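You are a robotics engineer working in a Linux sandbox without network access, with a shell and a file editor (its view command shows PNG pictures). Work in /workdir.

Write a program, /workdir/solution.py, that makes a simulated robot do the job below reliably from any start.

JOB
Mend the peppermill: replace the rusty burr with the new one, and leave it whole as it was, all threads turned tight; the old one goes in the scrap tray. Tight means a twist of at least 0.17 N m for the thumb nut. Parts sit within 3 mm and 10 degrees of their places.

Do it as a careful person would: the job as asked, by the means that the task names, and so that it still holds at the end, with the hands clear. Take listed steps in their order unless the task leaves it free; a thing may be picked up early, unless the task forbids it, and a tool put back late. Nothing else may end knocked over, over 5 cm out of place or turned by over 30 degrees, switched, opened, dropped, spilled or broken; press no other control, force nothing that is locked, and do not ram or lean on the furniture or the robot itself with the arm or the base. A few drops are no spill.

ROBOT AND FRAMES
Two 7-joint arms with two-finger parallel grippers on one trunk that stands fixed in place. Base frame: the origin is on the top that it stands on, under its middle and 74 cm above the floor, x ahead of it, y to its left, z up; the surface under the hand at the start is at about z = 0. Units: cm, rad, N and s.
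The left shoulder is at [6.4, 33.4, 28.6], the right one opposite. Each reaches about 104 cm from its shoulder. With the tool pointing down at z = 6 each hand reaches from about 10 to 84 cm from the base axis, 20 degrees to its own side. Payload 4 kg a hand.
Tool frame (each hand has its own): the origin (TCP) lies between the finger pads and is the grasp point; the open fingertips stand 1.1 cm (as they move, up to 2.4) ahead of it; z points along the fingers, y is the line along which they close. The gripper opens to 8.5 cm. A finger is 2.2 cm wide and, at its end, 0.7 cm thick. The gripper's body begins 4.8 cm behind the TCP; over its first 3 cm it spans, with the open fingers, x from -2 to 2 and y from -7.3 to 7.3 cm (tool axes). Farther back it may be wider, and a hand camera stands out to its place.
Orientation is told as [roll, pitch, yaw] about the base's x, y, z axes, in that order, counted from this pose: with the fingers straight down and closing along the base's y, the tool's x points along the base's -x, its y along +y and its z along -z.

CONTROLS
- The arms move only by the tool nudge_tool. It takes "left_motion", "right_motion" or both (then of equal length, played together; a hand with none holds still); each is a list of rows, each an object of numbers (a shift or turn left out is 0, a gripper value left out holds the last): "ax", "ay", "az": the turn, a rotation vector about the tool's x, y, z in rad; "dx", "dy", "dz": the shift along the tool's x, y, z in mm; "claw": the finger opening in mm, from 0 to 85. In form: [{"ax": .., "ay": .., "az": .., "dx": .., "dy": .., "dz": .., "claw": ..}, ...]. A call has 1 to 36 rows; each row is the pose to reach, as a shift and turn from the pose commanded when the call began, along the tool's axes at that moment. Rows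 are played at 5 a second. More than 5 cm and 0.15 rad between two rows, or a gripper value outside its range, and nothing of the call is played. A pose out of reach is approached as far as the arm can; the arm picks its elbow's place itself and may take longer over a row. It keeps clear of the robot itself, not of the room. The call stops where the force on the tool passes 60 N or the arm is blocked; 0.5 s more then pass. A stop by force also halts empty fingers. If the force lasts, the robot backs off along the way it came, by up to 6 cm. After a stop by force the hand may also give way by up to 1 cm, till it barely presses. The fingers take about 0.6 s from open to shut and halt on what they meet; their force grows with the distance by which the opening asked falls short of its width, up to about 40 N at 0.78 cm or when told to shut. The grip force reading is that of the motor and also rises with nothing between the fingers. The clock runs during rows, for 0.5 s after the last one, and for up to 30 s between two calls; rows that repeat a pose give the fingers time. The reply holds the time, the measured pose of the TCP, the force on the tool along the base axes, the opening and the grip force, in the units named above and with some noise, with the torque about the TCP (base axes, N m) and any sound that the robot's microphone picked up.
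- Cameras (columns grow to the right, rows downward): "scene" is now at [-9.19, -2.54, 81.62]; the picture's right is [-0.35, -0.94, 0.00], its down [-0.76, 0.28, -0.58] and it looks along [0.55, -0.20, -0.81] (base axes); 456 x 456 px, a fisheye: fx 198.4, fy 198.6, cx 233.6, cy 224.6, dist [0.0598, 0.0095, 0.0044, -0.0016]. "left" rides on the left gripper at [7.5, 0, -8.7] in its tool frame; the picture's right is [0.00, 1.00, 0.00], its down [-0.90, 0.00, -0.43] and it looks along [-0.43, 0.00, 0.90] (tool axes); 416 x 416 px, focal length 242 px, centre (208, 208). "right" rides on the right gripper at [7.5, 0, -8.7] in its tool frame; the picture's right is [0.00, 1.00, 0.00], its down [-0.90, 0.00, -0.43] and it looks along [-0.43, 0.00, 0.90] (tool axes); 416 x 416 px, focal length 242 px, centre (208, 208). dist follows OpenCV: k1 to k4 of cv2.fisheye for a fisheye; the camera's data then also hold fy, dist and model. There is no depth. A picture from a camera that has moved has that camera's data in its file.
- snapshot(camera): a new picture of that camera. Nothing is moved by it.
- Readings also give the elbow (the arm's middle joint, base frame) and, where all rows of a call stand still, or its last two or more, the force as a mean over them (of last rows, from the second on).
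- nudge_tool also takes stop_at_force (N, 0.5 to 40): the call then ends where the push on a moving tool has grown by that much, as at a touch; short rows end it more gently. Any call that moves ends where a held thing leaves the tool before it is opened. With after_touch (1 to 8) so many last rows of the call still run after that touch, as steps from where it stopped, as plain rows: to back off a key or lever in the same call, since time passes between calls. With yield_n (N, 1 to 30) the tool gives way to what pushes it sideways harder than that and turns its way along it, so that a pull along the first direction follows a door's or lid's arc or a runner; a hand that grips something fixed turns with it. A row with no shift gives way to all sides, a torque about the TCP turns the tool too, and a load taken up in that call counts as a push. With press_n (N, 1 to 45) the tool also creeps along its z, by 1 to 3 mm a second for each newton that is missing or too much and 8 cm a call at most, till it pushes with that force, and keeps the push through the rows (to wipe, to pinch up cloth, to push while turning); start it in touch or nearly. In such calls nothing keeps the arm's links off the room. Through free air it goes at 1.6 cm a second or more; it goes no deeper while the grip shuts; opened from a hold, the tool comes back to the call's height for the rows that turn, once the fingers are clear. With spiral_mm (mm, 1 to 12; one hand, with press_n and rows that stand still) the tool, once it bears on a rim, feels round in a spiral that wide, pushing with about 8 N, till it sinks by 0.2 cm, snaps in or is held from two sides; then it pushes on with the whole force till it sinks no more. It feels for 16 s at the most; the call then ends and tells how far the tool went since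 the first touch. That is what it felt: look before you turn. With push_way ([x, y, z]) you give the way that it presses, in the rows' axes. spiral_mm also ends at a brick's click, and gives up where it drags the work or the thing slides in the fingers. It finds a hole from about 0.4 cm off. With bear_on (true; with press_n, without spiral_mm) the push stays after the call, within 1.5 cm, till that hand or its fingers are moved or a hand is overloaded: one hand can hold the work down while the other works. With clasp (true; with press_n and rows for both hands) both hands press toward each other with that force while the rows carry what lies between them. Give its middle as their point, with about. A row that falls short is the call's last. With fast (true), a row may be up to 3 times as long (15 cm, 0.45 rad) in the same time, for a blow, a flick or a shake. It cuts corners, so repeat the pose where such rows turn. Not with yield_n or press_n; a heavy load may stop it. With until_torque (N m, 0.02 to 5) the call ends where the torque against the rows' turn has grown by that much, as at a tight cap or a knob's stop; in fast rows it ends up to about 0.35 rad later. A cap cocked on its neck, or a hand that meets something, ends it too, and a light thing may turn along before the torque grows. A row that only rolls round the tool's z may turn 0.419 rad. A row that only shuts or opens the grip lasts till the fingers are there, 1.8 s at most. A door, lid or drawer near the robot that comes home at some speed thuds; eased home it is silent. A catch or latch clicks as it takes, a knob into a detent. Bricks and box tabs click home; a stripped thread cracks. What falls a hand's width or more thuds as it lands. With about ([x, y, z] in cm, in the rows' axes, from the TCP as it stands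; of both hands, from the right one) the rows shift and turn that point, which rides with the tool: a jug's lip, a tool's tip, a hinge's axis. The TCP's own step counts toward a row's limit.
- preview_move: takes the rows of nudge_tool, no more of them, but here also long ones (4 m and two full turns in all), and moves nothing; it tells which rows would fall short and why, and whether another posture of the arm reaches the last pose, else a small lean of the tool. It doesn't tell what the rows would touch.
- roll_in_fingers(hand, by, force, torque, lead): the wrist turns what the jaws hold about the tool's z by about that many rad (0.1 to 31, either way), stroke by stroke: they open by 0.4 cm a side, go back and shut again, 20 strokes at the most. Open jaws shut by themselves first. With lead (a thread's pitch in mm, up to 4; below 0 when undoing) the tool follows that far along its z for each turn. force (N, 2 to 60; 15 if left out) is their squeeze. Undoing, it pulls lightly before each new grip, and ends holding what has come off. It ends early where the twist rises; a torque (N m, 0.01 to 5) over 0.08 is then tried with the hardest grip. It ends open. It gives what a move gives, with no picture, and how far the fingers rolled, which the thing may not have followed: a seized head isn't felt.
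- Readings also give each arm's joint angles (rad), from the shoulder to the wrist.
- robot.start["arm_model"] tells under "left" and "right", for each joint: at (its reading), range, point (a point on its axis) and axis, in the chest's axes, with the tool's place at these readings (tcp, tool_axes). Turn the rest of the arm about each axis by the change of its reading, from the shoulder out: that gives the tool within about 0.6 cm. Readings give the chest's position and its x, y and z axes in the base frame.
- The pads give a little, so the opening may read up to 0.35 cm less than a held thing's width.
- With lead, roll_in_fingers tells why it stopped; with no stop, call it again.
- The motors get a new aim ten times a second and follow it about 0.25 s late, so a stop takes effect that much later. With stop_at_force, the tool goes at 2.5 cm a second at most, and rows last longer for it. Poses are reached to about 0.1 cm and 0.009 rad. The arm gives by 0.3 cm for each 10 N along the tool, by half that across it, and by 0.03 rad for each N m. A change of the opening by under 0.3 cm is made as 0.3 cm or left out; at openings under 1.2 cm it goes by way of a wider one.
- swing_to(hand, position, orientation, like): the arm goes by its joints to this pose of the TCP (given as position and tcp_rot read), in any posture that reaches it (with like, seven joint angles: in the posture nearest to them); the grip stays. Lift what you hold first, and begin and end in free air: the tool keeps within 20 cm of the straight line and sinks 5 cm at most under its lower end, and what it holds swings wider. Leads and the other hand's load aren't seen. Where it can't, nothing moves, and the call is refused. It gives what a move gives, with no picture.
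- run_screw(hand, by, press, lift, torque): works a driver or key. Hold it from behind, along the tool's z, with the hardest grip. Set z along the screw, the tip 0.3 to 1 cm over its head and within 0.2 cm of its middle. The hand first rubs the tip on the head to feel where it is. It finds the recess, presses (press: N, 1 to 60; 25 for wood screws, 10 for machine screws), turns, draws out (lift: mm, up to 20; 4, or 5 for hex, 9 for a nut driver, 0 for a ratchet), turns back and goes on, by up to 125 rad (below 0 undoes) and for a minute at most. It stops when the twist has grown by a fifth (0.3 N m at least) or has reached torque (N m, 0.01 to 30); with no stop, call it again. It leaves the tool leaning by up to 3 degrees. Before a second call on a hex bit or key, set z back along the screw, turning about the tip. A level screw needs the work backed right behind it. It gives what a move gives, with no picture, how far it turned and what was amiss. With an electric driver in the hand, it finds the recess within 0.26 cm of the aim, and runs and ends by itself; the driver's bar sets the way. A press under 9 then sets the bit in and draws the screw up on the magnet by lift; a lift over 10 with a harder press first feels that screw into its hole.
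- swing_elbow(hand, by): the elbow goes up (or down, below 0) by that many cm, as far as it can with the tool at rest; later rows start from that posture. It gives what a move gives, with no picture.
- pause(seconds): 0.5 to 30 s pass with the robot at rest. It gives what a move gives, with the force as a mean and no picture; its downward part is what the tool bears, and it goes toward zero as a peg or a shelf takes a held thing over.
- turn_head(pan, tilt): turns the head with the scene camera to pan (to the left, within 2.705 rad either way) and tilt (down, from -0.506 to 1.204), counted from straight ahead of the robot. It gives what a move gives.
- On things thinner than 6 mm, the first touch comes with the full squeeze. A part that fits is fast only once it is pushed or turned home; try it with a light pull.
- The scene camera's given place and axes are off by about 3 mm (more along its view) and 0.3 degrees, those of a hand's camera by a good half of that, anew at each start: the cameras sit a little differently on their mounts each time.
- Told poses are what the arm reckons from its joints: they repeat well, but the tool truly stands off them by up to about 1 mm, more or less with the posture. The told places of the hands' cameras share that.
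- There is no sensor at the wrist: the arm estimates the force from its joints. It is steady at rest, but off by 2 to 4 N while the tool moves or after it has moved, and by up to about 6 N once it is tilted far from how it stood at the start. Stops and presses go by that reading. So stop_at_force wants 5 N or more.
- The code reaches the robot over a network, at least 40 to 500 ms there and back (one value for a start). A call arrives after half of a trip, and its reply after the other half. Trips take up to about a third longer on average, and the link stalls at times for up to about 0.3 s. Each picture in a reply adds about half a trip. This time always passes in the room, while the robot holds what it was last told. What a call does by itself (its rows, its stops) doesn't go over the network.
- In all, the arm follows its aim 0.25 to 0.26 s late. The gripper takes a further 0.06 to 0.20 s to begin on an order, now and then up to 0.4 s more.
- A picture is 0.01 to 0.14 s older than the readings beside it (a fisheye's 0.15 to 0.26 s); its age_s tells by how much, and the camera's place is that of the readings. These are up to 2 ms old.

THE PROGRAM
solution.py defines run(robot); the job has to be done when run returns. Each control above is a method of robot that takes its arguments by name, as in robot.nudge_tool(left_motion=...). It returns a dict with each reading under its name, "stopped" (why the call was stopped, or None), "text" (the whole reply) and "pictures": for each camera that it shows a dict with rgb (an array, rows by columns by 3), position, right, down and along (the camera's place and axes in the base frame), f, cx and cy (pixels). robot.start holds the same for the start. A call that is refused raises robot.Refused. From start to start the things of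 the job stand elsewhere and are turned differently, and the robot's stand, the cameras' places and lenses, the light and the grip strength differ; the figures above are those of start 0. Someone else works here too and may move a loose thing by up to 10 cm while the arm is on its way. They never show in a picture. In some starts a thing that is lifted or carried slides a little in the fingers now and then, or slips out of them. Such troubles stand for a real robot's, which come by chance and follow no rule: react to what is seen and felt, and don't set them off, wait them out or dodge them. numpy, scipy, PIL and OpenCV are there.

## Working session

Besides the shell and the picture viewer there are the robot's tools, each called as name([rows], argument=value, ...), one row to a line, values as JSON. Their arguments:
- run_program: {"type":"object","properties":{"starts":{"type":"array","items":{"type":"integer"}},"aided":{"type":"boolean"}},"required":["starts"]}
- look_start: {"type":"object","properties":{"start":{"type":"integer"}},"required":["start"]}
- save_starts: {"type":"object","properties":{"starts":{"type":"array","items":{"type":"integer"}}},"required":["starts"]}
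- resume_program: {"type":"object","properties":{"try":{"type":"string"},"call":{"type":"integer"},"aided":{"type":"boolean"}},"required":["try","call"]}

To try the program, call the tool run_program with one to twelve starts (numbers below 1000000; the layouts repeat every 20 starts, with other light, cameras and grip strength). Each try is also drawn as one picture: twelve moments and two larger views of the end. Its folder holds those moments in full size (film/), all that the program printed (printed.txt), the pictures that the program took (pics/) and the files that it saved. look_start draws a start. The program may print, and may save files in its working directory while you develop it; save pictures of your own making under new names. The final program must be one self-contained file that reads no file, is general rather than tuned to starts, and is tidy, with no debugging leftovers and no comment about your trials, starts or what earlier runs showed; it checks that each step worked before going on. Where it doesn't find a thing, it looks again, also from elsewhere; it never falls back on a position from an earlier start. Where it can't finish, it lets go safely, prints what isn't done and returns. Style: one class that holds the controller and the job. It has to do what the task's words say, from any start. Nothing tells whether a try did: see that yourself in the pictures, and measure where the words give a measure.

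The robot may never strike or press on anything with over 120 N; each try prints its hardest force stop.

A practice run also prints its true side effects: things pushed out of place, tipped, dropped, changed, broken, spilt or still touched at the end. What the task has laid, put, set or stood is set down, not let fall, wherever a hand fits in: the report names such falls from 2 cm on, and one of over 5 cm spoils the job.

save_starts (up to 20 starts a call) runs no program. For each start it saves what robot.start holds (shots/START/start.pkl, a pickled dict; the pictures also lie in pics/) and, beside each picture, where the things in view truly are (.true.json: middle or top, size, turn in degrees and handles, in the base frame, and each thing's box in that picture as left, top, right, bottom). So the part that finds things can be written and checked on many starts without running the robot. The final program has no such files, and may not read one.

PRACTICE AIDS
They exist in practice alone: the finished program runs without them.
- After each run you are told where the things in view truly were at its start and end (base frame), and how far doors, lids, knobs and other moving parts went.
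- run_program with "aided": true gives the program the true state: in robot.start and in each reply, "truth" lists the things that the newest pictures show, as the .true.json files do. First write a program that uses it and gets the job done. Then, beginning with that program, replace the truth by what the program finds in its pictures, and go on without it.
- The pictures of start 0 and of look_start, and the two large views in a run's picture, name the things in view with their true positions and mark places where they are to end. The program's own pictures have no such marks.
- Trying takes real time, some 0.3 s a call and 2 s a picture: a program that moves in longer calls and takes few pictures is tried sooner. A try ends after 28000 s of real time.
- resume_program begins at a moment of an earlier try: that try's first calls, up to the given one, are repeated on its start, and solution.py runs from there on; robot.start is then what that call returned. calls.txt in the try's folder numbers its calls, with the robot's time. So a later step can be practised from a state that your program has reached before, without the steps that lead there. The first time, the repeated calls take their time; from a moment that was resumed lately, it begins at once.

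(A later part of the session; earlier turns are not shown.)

```bash
cd /workdir; cat > core.py <<'E'
"""Mend the peppermill: take it apart, swap its burr and build it up again."""
import itertools
import math

import cv2
import numpy as np
from scipy import ndimage
from scipy.spatial.transform import Rotation

# Lengths are in cm. A tool pose is (x, y, z, yaw, tilt); a thing's pose is (x, y, z, yaw) of its underside.
SIDE = {'left': 1, 'right': -1}
SHOULDER = np.array([6.0, 33.0, 28.6])
TOOL_LENGTH = 31.0
WRIST_RANGE = (26.0, 72.8)
WIDE = 8.5
BURR_TILT = 0.55

# seat: underside's height on the mill; grip: TCP over the underside; claw: opening to come down with.
PARTS = {
    'nut': dict(seat=19.7, grip=2.5, claw=4.2, width=2.45, radius=1.3, height=2.2),
    'crank': dict(seat=18.5, grip=2.5, claw=3.6, width=1.9, radius=1.4, height=3.7),
    'cover': dict(seat=15.4, grip=2.25, claw=7.4, width=5.55, radius=2.8, height=3.0),
    'barrel': dict(seat=8.0, grip=8.4, claw=7.4, width=5.3, radius=2.7, height=8.0),
    'old burr': dict(seat=8.7, grip=2.65, claw=4.6, width=3.25, radius=1.7, height=2.7),
    'new burr': dict(seat=8.7, grip=2.65, claw=4.6, width=3.25, radius=1.7, height=2.7),
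}
SHAFT_TOP = 20.6
KNOB_REACH = 7.5

# The robot's own stand, as upright cylinders (x, y, radius, bottom, top).
STAND = ([(0, 0, 4.8, 0, 9), (5, 0, 3, 8, 12.5), (0, 0, 3, 8, 12.5), (-5, 0, 3, 8, 12.5), (-9, 0, 3, 8, 12.5),
          (6, 33, 5.5, 0, 35), (6, -33, 5.5, 0, 35)]
         + [(-2 - 0.21 * (z - 6), 0, 2.7, z, z + 8) for z in range(10, 66, 8)])

CELL = 1.5
CORNER = np.array([-27.0, -72.0, 0.75])
CELLS = (90, 97, 20)


class MillMender:
    def __init__(self, robot):
        self.robot = robot
        self.state = robot.start
        self.aim, self.yaw, self.claw = {}, {}, {}
        for hand, side in SIDE.items():
            self.claw[hand] = self.state[hand + '_gripper_width']
            spot = np.array([*self.state[hand + '_position'], 0, 0])
            self.yaw[hand] = self.bearing(hand, spot) + math.pi - side * self.state[hand + '_joint angles'][6]
            self.resync(hand)
        self.things = {}
        self.held = None
        self.views = []
        self.voxels = CORNER + CELL * np.stack(np.indices(CELLS), -1).reshape(-1, 3)
        self.seen_open = np.zeros(len(self.voxels), bool)
        self.seen_blocked = np.zeros(len(self.voxels), bool)
        self.wood_votes = np.zeros(CELLS[:2])
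        self.other_votes = np.zeros(CELLS[:2])
        self.field = None

    # ---------------------------------------------------------------- poses

    @staticmethod
    def axes(poses):
        """The tool's axes, as columns, for one pose or many."""
        poses = np.asarray(poses, float)
        c, s, ct, st = np.cos(poses[..., 3]), np.sin(poses[..., 3]), np.cos(poses[..., 4]), np.sin(poses[..., 4])
        return np.stack([np.stack([-ct * c, -s, st * c], -1), np.stack([-ct * s, c, st * s], -1),
                         np.stack([-st, 0 * c, -ct], -1)], -2)

    def wrist(self, hand, poses):
        """From the shoulder to the wrist."""
        poses = np.asarray(poses, float)
        return poses[..., :3] - TOOL_LENGTH * self.axes(poses)[..., 2] - SHOULDER * [1, SIDE[hand], 1]

    def bearing(self, hand, poses):
        arm = self.wrist(hand, poses)
        return np.arctan2(arm[..., 1], arm[..., 0])

    def unwind(self, hand, pose):
        """The same pose, its yaw counted so that the last joint stays within its travel."""
        pose = np.array(pose, float)
        bearing = self.bearing(hand, pose)
        pose[3] = bearing + (pose[3] - bearing) % math.tau
        return pose

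    def measured(self, hand):
        turn = Rotation.from_euler('xyz', self.state[hand + '_tcp_rot']).as_matrix()
        return np.array(self.state[hand + '_position'], float), turn * [-1, 1, -1]

    def resync(self, hand):
        self.aim[hand] = self.measured(hand)
        self.yaw[hand] = self.pose(hand)[3]

    def pose(self, hand):
        place, frame = self.aim[hand]
        yaw = self.yaw[hand] + math.remainder(math.atan2(-frame[0, 1], frame[1, 1]) - self.yaw[hand], math.tau)
        return np.array([*place, yaw, math.atan2(-frame[2, 0], -frame[2, 2])])

    @staticmethod
    def raised(pose, by):
        return np.asarray(pose, float) + [0, 0, by, 0, 0]

    # ---------------------------------------------------------------- moving

    def call(self, control, **arguments):
        self.state = getattr(self.robot, control)(**arguments)
        return self.state

    def rows(self, hand, poses, claw=None):
        place, frame = self.aim[hand]
        shifts = 10 * (poses[:, :3] - place) @ frame
        turns = Rotation.from_matrix(frame.T @ self.axes(poses)).as_rotvec()
        rows = [dict(zip(('dx', 'dy', 'dz', 'ax', 'ay', 'az'), map(float, (*shift, *turn))))
                for shift, turn in zip(shifts, turns)]
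        return rows if claw is None else [dict(row, claw=10 * claw) for row in rows]

    def move(self, hand, goal, step=4.0, claw=None, **options):
        """Goes straight to a pose; tells whether it got there without a stop."""
        start, goal = self.pose(hand), np.asarray(goal, float)
        length = np.linalg.norm(goal[:3] - start[:3])
        turn = math.hypot(*(goal[3:] - start[3:]))
        count = max(1, math.ceil(max(length / step, turn / 0.13)))
        poses = np.linspace(start, goal, count + 1)[1:]
        if claw is not None:
            self.claw[hand] = claw
        for chunk in np.array_split(poses, math.ceil(count / (22 if turn > 2.8 else 36))):
            reply = self.call('nudge_tool', **{hand + '_motion': self.rows(hand, chunk, claw)}, **options)
            place, frame = self.measured(hand)
            end = chunk[-1]
            on_line = "on the row's line" in (reply['stopped'] or '')
            if on_line:
                share = (place - start[:3]) @ (goal[:3] - start[:3]) / max(length, 1e-6) ** 2
                end = start + share * (goal - start)
            self.aim[hand], self.yaw[hand] = (end[:3], self.axes(end)), end[3]
            astray = (np.linalg.norm(place - end[:3]) > 0.5
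                      or Rotation.from_matrix(frame.T @ self.axes(end)).magnitude() > 0.05)
            if astray or reply['stopped'] and not on_line:
                self.resync(hand)
            if astray or reply['stopped']:
                return False
        return True

    def set_claw(self, hand, opening):
        self.claw[hand] = opening
        self.call('nudge_tool', **{hand + '_motion': [{'claw': 10 * opening}]})
        return self.state[hand + '_gripper_width']

    def in_reach(self, hand, way):
        """Asks the robot whether the arm can follow these poses from where it is."""
        way = np.array([self.pose(hand), *way])
        legs = [np.linspace(a, b, 2 + int(abs(b[3] - a[3]) / 1.5))[1:]
                for a, b in zip(way, way[1:]) if not np.allclose(a, b)]
        if not legs:
            return True
        try:
            reply = self.robot.preview_move(**{hand + '_motion': self.rows(hand, np.vstack(legs))})
        except self.robot.Refused:
            return False
        self.why = reply['text']
        return 'fall short' not in reply['text']

    # ---------------------------------------------------------------- planning

    def solids(self, name):
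        """A known thing as upright cylinders (x, y, radius, bottom, top)."""
        x, y, z, yaw = self.things[name]
        if name == 'mill':
            return [(x, y, 8.0, 0, 1.8), (x, y, 3.0, 0, 8.7), (x, y, 0.5, 0, SHAFT_TOP)]
        if name == 'tray':
            return [(x, y, 6.8, 0, 2.2)]
        if name == 'crank':
            return [(x + r * math.cos(yaw), y + r * math.sin(yaw), 1.4, z, z + top)
                    for r, top in ((0, 1.2), (2.5, 1.2), (5, 1.2), (KNOB_REACH, 3.7))]
        return [(x, y, PARTS[name]['radius'], z, z + PARTS[name]['height'])]

    def obstacle_field(self):
        """Distance to whatever the pictures show standing on the table, the known things aside."""
        if self.field is None:
            solid = self.seen_blocked & ~self.seen_open
            for name in self.things:
                for x, y, radius, _, top in self.solids(name):
                    near = np.hypot(self.voxels[:, 0] - x, self.voxels[:, 1] - y) < radius + 2.5
                    solid &= ~(near & (self.voxels[:, 2] < top + 5))
            labels, _ = ndimage.label(solid.reshape(CELLS), np.ones((3, 3, 3)))
            keep = np.bincount(labels.ravel()) >= 60
            keep &= np.bincount(labels[..., 0].ravel(), minlength=len(keep)) > 0
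            keep[0] = False
            self.solid = keep[labels]
            empty = np.pad(~self.solid, ((0, 0), (0, 0), (0, 8)), constant_values=True)
            self.field = CELL * ndimage.distance_transform_edt(empty)
        return self.field

    def hand_spheres(self, claw, load):
        """The hand and what it holds, as spheres (x, y, z, radius) in the tool's frame."""
        spheres = [(0, 0, z, 4.2) for z in (-9, -12.5, -16, -20, -24, -28, -32)] + [(8.2, 0, -9.7, 2.8)]
        for side in (1, -1):
            spheres += [(0, side * (claw / 2 + 0.2), 1.0, 1.2), (0, side * (claw / 2 + 1.0), -1.5, 1.6),
                        (0, side * (claw / 2 + 1.3), -4.3, 1.9), (0, side * 4.8, -7, 2.3),
                        (5.6, side * 2.2, -15, 3.2)]
        if load:
            name, ahead = load
            part = PARTS[name]
            spheres += [(0, 0, depth, part['radius']) for depth in
                        np.arange(part['grip'] - 0.6 * part['radius'], -1, -2.0)]
            if name == 'crank':
                spheres += [(-ahead * r, 0, 1.5, 1.3) for r in (2.5, 5, KNOB_REACH)]
        return np.array(spheres)

    def clearance(self, poses, claw, load=None, ignore=()):
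        """How far the hand stays from everything, for each pose."""
        poses = np.asarray(poses, float)
        spheres = self.hand_spheres(claw, load)
        points = poses[..., None, :3] + np.einsum('...ij,sj->...si', self.axes(poses), spheres[:, :3])
        cells = np.moveaxis((points - CORNER) / CELL, -1, 0)
        gap = ndimage.map_coordinates(self.obstacle_field(), cells, order=1, mode='nearest')
        skip = {*ignore, load and load[0]}
        solids = STAND + [solid for name in self.things if name not in skip for solid in self.solids(name)]
        for x, y, radius, bottom, top in solids:
            out = np.hypot(points[..., 0] - x, points[..., 1] - y) - radius
            over = np.maximum(points[..., 2] - top, bottom - points[..., 2])
            gap = np.minimum(gap, np.hypot(np.maximum(out, 0), np.maximum(over, 0)))
        return (gap - spheres[:, 3]).min(-1)

    def strain(self, hand, poses):
        """0 for an easy pose, more near the end of the wrist's turn, inf out of the arm's range."""
        poses = np.asarray(poses, float)
        span = np.linalg.norm(self.wrist(hand, poses), axis=-1)
        twist = np.abs(poses[..., 3] - self.bearing(hand, poses) - math.pi)
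        return np.where((span > WRIST_RANGE[0]) & (span < WRIST_RANGE[1]), 8 * np.maximum(twist - 2.3, 0), np.inf)

    def ways(self, hand, start, goals, claw, load=None):
        """Clear ways (up, across, down) from a pose to any of the goals (pose, cost), the cheapest first."""
        levels = (8, 14, 20, 27, 33, 39)
        ways, costs, owners = [], [], []
        for index, (goal, cost) in enumerate(goals):
            across = goal[:2] - start[:2]
            aside = np.array([-across[1], across[0]]) / max(np.linalg.norm(across), 1e-6)
            for rise, fall, swerve in itertools.product(
                    [start[2]] + [z for z in levels if z > start[2] + 2],
                    [goal[2]] + [z for z in levels if z > goal[2] + 2], (0, 12, -12, 24, -24)):
                up, over = self.raised(start, rise - start[2]), self.raised(goal, fall - goal[2])
                for share, height in ((0.5, (rise + fall) / 2), (0.5, max(rise, fall)), (0, rise), (1, fall)):
                    middle = up + share * (over - up)
                    middle[:3] = [*((up + over)[:2] / 2 + swerve * aside), height]
                    ways.append([start, up, middle, over, goal])
                    costs.append(cost)
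                    owners.append(index)
        if not ways:
            return
        ways = np.array(ways)
        legs = np.diff(ways, axis=1)
        effort = np.maximum(np.linalg.norm(legs[..., :3], axis=-1) / 20, np.abs(legs[..., 3]) / 0.9)
        costs = np.array(costs) + (effort + 0.4 * (effort > 0)).sum(1) + self.strain(hand, ways[:, 1:4]).max(1) / 2
        order = [i for i in np.argsort(costs) if np.isfinite(costs[i])]
        for margin in (3.0, 1.2):
            for first in range(0, len(order), 60):
                batch = order[first:first + 60]
                track = ways[batch, :-1, None] + legs[batch, :, None] * np.linspace(0, 1, 12)[:, None]
                track = track.reshape(len(batch), -1, 5)
                gaps = self.clearance(track, claw, load)
                need = np.minimum(margin, np.minimum(gaps[:, 0], gaps[:, -1]) - 0.15)
                good = (gaps.min(1) > need) & np.isfinite(self.strain(hand, track[:, 1:]).max(1))
                for i in itertools.compress(batch, good):
                    yield owners[i], ways[i, 1:]

    def find_way(self, hand, goals, claw, load=None, lead=()):
        """A way that is clear and in reach. Goals are (poses to run through, cost); lead is a way that comes first."""
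        start = lead[-1] if len(lead) else self.pose(hand)
        goals = sorted(goals, key=lambda goal: goal[1] + abs(goal[0][0][3] - start[3]) / 0.9)
        refusals = 0
        for first in range(0, min(len(goals), 16), 4):
            group = goals[first:first + 4]
            tries = [0] * len(group)
            for index, way in self.ways(hand, start, [(poses[0], cost) for poses, cost in group], claw, load):
                if tries[index] == 3:
                    continue
                poses = group[index][0]
                if self.in_reach(hand, [*lead, *way, *poses[1:]]):
                    return list(way), poses
                self.log('   refused', np.round(way[-1], 1), self.why[:170])
                tries[index] += 1
                refusals += 1
                if min(tries) == 3:
                    break
        return None

    def follow(self, hand, way):
        """Runs through a way's poses; tells whether it got to the end."""
        way = [self.pose(hand), *way]
        corners = [b for a, b, c in zip(way, way[1:], way[2:]) if not np.allclose(b, (a + c) / 2, atol=0.01)]
        for pose in [*corners, way[-1]]:
            if not np.allclose(pose, self.pose(hand), atol=0.01) and not self.move(hand, pose):
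                return False
        return True

    def go_to(self, hand, poses):
        """Brings the hand to the handiest of these poses; tells whether it got to one."""
        load = self.held[1:3] if self.held and self.held[0] == hand else None
        claw = self.state[hand + '_gripper_width']
        poses = [self.unwind(hand, pose) for pose in poses]
        goals = [([pose], self.strain(hand, pose)) for pose in poses if self.clearance(pose, claw, load) > 1]
        found = self.find_way(hand, [goal for goal in goals if np.isfinite(goal[1])], claw, load)
        return bool(found) and self.follow(hand, found[0])

    def park(self, hand):
        side = SIDE[hand]
        self.go_to(hand, [(30, side * 48, 40, yaw, 0) for yaw in np.arange(0, math.tau, math.pi / 4)])

    # ---------------------------------------------------------------- pictures

    @staticmethod
    def project(view, points):
        """Pixels (column, row) and depths of points; points behind the camera land far outside."""
        local = (np.asarray(points, float) - view['position']) @ view['frame']
        depth = local[..., 2]
        flat = local[..., :2] / np.maximum(depth, 1e-3)[..., None]
        if 'dist' in view:
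            radius = np.maximum(np.linalg.norm(flat, axis=-1, keepdims=True), 1e-9)
            angle = np.arctan(radius)
            flat = flat / radius * angle * (1 + sum(k * angle ** (2 * i + 2) for i, k in enumerate(view['dist'])))
        pixels = flat * [view['f'], view.get('fy', view['f'])] + [view['cx'] - 0.5, view['cy'] - 0.5]
        return np.where(depth[..., None] > 1, pixels, -1e3), depth

    @staticmethod
    def sample(image, pixels, outside=0.0):
        return ndimage.map_coordinates(image, [pixels[..., 1], pixels[..., 0]], order=1, cval=outside)

    def digest(self, camera, picture):
        """Sorts a picture's colours, and notes where it shows the room to be free."""
        view = dict(picture, camera=camera, frame=np.array([picture[k] for k in ('right', 'down', 'along')]).T)
        log = np.log(cv2.GaussianBlur(picture['rgb'].astype(np.float32), (0, 0), 0.7) + 4)
        red, yellow, light = log[..., 0] - log[..., 1], log[..., 1] - log[..., 2], log.mean(-1)
        warm, hue = red + yellow, red - 0.7 * yellow
        lit = light > math.log(42)
        woody = lit & (warm > 0.47) & (warm < 1.1) & (np.abs(hue) < 0.09)
        wood = [np.median(x[woody]) for x in (warm, hue, light)] if woody.sum() > 3000 else [0.7, 0.0, 4.7]
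        view.update(warm=warm - wood[0], hue=hue - wood[1], light=light - wood[2])

        pixels, depth = self.project(view, self.voxels)
        room = cv2.distanceTransform((lit & (view['warm'] > -0.2)).astype(np.uint8), cv2.DIST_L2, 3)
        self.seen_open |= self.sample(room, pixels) * depth / view['f'] > 0.9
        pale = cv2.dilate((lit & (view['warm'] < -0.25)).astype(np.float32), np.ones((5, 5)))
        self.seen_blocked |= self.sample(pale, pixels) > 0.5
        self.field = None

        pixels, _ = self.project(view, self.voxels.reshape(*CELLS, 3)[:, :, 0] * [1, 1, 0])
        shade = [self.sample(cv2.GaussianBlur(view[k], (0, 0), 1.2), pixels, 9.0) for k in ('warm', 'hue', 'light')]
        plain = (np.abs(shade[0]) < 0.25) & (np.abs(shade[2]) < 0.5)
        self.wood_votes += plain & (np.abs(shade[1]) < 0.035)
        self.other_votes += plain & (np.abs(shade[1]) >= 0.035)
        self.views.append(view)
        return view

    def look(self, camera):
        return self.digest(camera, self.robot.snapshot(camera=camera)['pictures'][camera])

    def survey(self):
        """Looks over the whole table with both hands."""
        for camera, picture in self.robot.start['pictures'].items():
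            self.digest(camera, picture)
        for hand in sorted(SIDE, key=lambda h: -SIDE[h] * self.pose(h)[1]):
            side = SIDE[hand]
            twists = (0.6, math.pi) if self.pose(hand)[3] - self.bearing(hand, self.pose(hand)) < math.pi \
                else (math.tau - 0.6, math.pi)
            for (x, y), twist in zip(((50, 30), (32, 24)), twists):
                spot = np.array([x, side * y, 38, 0, 0], float)
                spot[3] = self.bearing(hand, spot) + twist
                if self.go_to(hand, [spot]):
                    self.look(hand)

    def log(self, *words):
        pass
E
cat > dev.py <<'E'


import json, time
TRUE = {'nut': 'thumb nut', 'crank': 'mill crank', 'cover': 'domed cover', 'barrel': 'mill barrel', 'old burr': 'rusty burr',
        'new burr': 'new burr', 'mill': 'pepper mill base', 'tray': 'scrap tray'}


class Dev(MillMender):
    def __init__(self, robot):
        self.record = []
        self.known = {}
        self.tag = 'start'
        if 'left_position' not in robot.start:
            robot.start = dict(robot.pause(seconds=0.5), pictures={})
        self.note(robot.start)
        super().__init__(robot)

    def note(self, reply):
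        T = reply.get('truth') or []
        T = T if isinstance(T, list) else T.get('things', [])
        self.now = T
        for t in T:
            self.known[t['name']] = t

    def log(self, *words):
        print('%6.1f' % self.state['t'], *words)

    def call(self, control, **a):
        rep = super().call(control, **a)
        self.note(rep)
        h = a.get('hand') or ('left' if 'left_motion' in a else 'right')
        if control != 'turn_head':
            extra = [ln for ln in rep['text'].split('\n') if not ln.startswith(('left_', 'right_', 't:', 'chest', 'head pan', 'stopped')) and 'joints allow' not in ln]
            o = {k: v for k, v in a.items() if not k.endswith('motion') and k != 'hand'}
            self.log('  .', control[:5], h[0], o or '', rep[h + '_position'], rep[h + '_tcp_rot'], 'F', rep[h + '_ft_force'], 'w', rep[h + '_gripper_width'],
                     'q', np.round(rep[h + '_joint angles'], 1).tolist(), 'e', np.round(rep[h + '_elbow']).tolist(), (rep['stopped'] or '')[:110], *[e[:150] for e in extra])
        return rep

    def look(self, camera):
        rep = self.robot.snapshot(camera=camera)
        self.note(rep)
        return self.digest(camera, rep['pictures'][camera])

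    def digest(self, camera, picture):
        h = camera if camera in SIDE else 'right'
        self.record.append(dict(camera=camera, tag=self.tag, picture=picture, truth=self.now, t=self.state['t'], held=self.held,
                                tcp=self.measured(h), width=self.state[h + '_gripper_width'], things={k: np.array(v) for k, v in self.things.items()}))
        return super().digest(camera, picture)

    def true(self, name):
        t = self.known.get(TRUE[name])
        if name == 'mill' and not t:
            t = self.known.get('mill crank')
            yaw = math.radians(t['yaw'])
            return np.array([t['centre'][0] - 3.72 * math.cos(yaw), t['centre'][1] - 3.72 * math.sin(yaw), 0, yaw])
        if name == 'tray' and not t:
            t = self.known.get('mill scrap')
            return np.array([*t['top'][:2], 0, math.radians(t['yaw'])])
        if not t:
            return None
        yaw = math.radians(t['yaw'])
        p = np.array([*t['centre'][:2], t['foot_top_z'][0], yaw])
        if name == 'crank':
            r = 3.72 + 0.032 * t['tilt']
            p[:2] -= r * np.array([math.cos(yaw), math.sin(yaw)])
            p[2] += 0.14 * t['tilt']
        return p

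    def save(self):
        import pickle
        pickle.dump(self.record, open('rec.pkl', 'wb'))
E
cat > ex1.py <<'E'


def run(robot):
    m = Dev(robot)
    t0 = time.time()
    try:
        m.survey()
        m.things['mill'] = mill = m.true('mill')
        for n in ('nut', 'crank', 'cover', 'barrel'):
            m.things[n] = np.array([*mill[:2], PARTS[n]['seat'], mill[3]])
        hand = 'left' if mill[1] > 10 else 'right'
        other = 'left' if hand == 'right' else 'right'
        m.park(other)
        m.tag = 'mill'
        for k in (0, 1, 2, 3):
            p = np.array([*mill[:2], 29.5, 0, 0])
            p[3] = m.bearing(hand, p) + math.pi / 4 * (1 + 2 * k)
            if m.go_to(hand, [p]):
                m.look(hand)
        m.tag = 'scene'
        m.look('scene')
    finally:
        m.save()
        print('real', time.time() - t0)
E
cat core.py dev.py ex1.py > solution.py; python -c "import solution"
```

```text
(no output)
```

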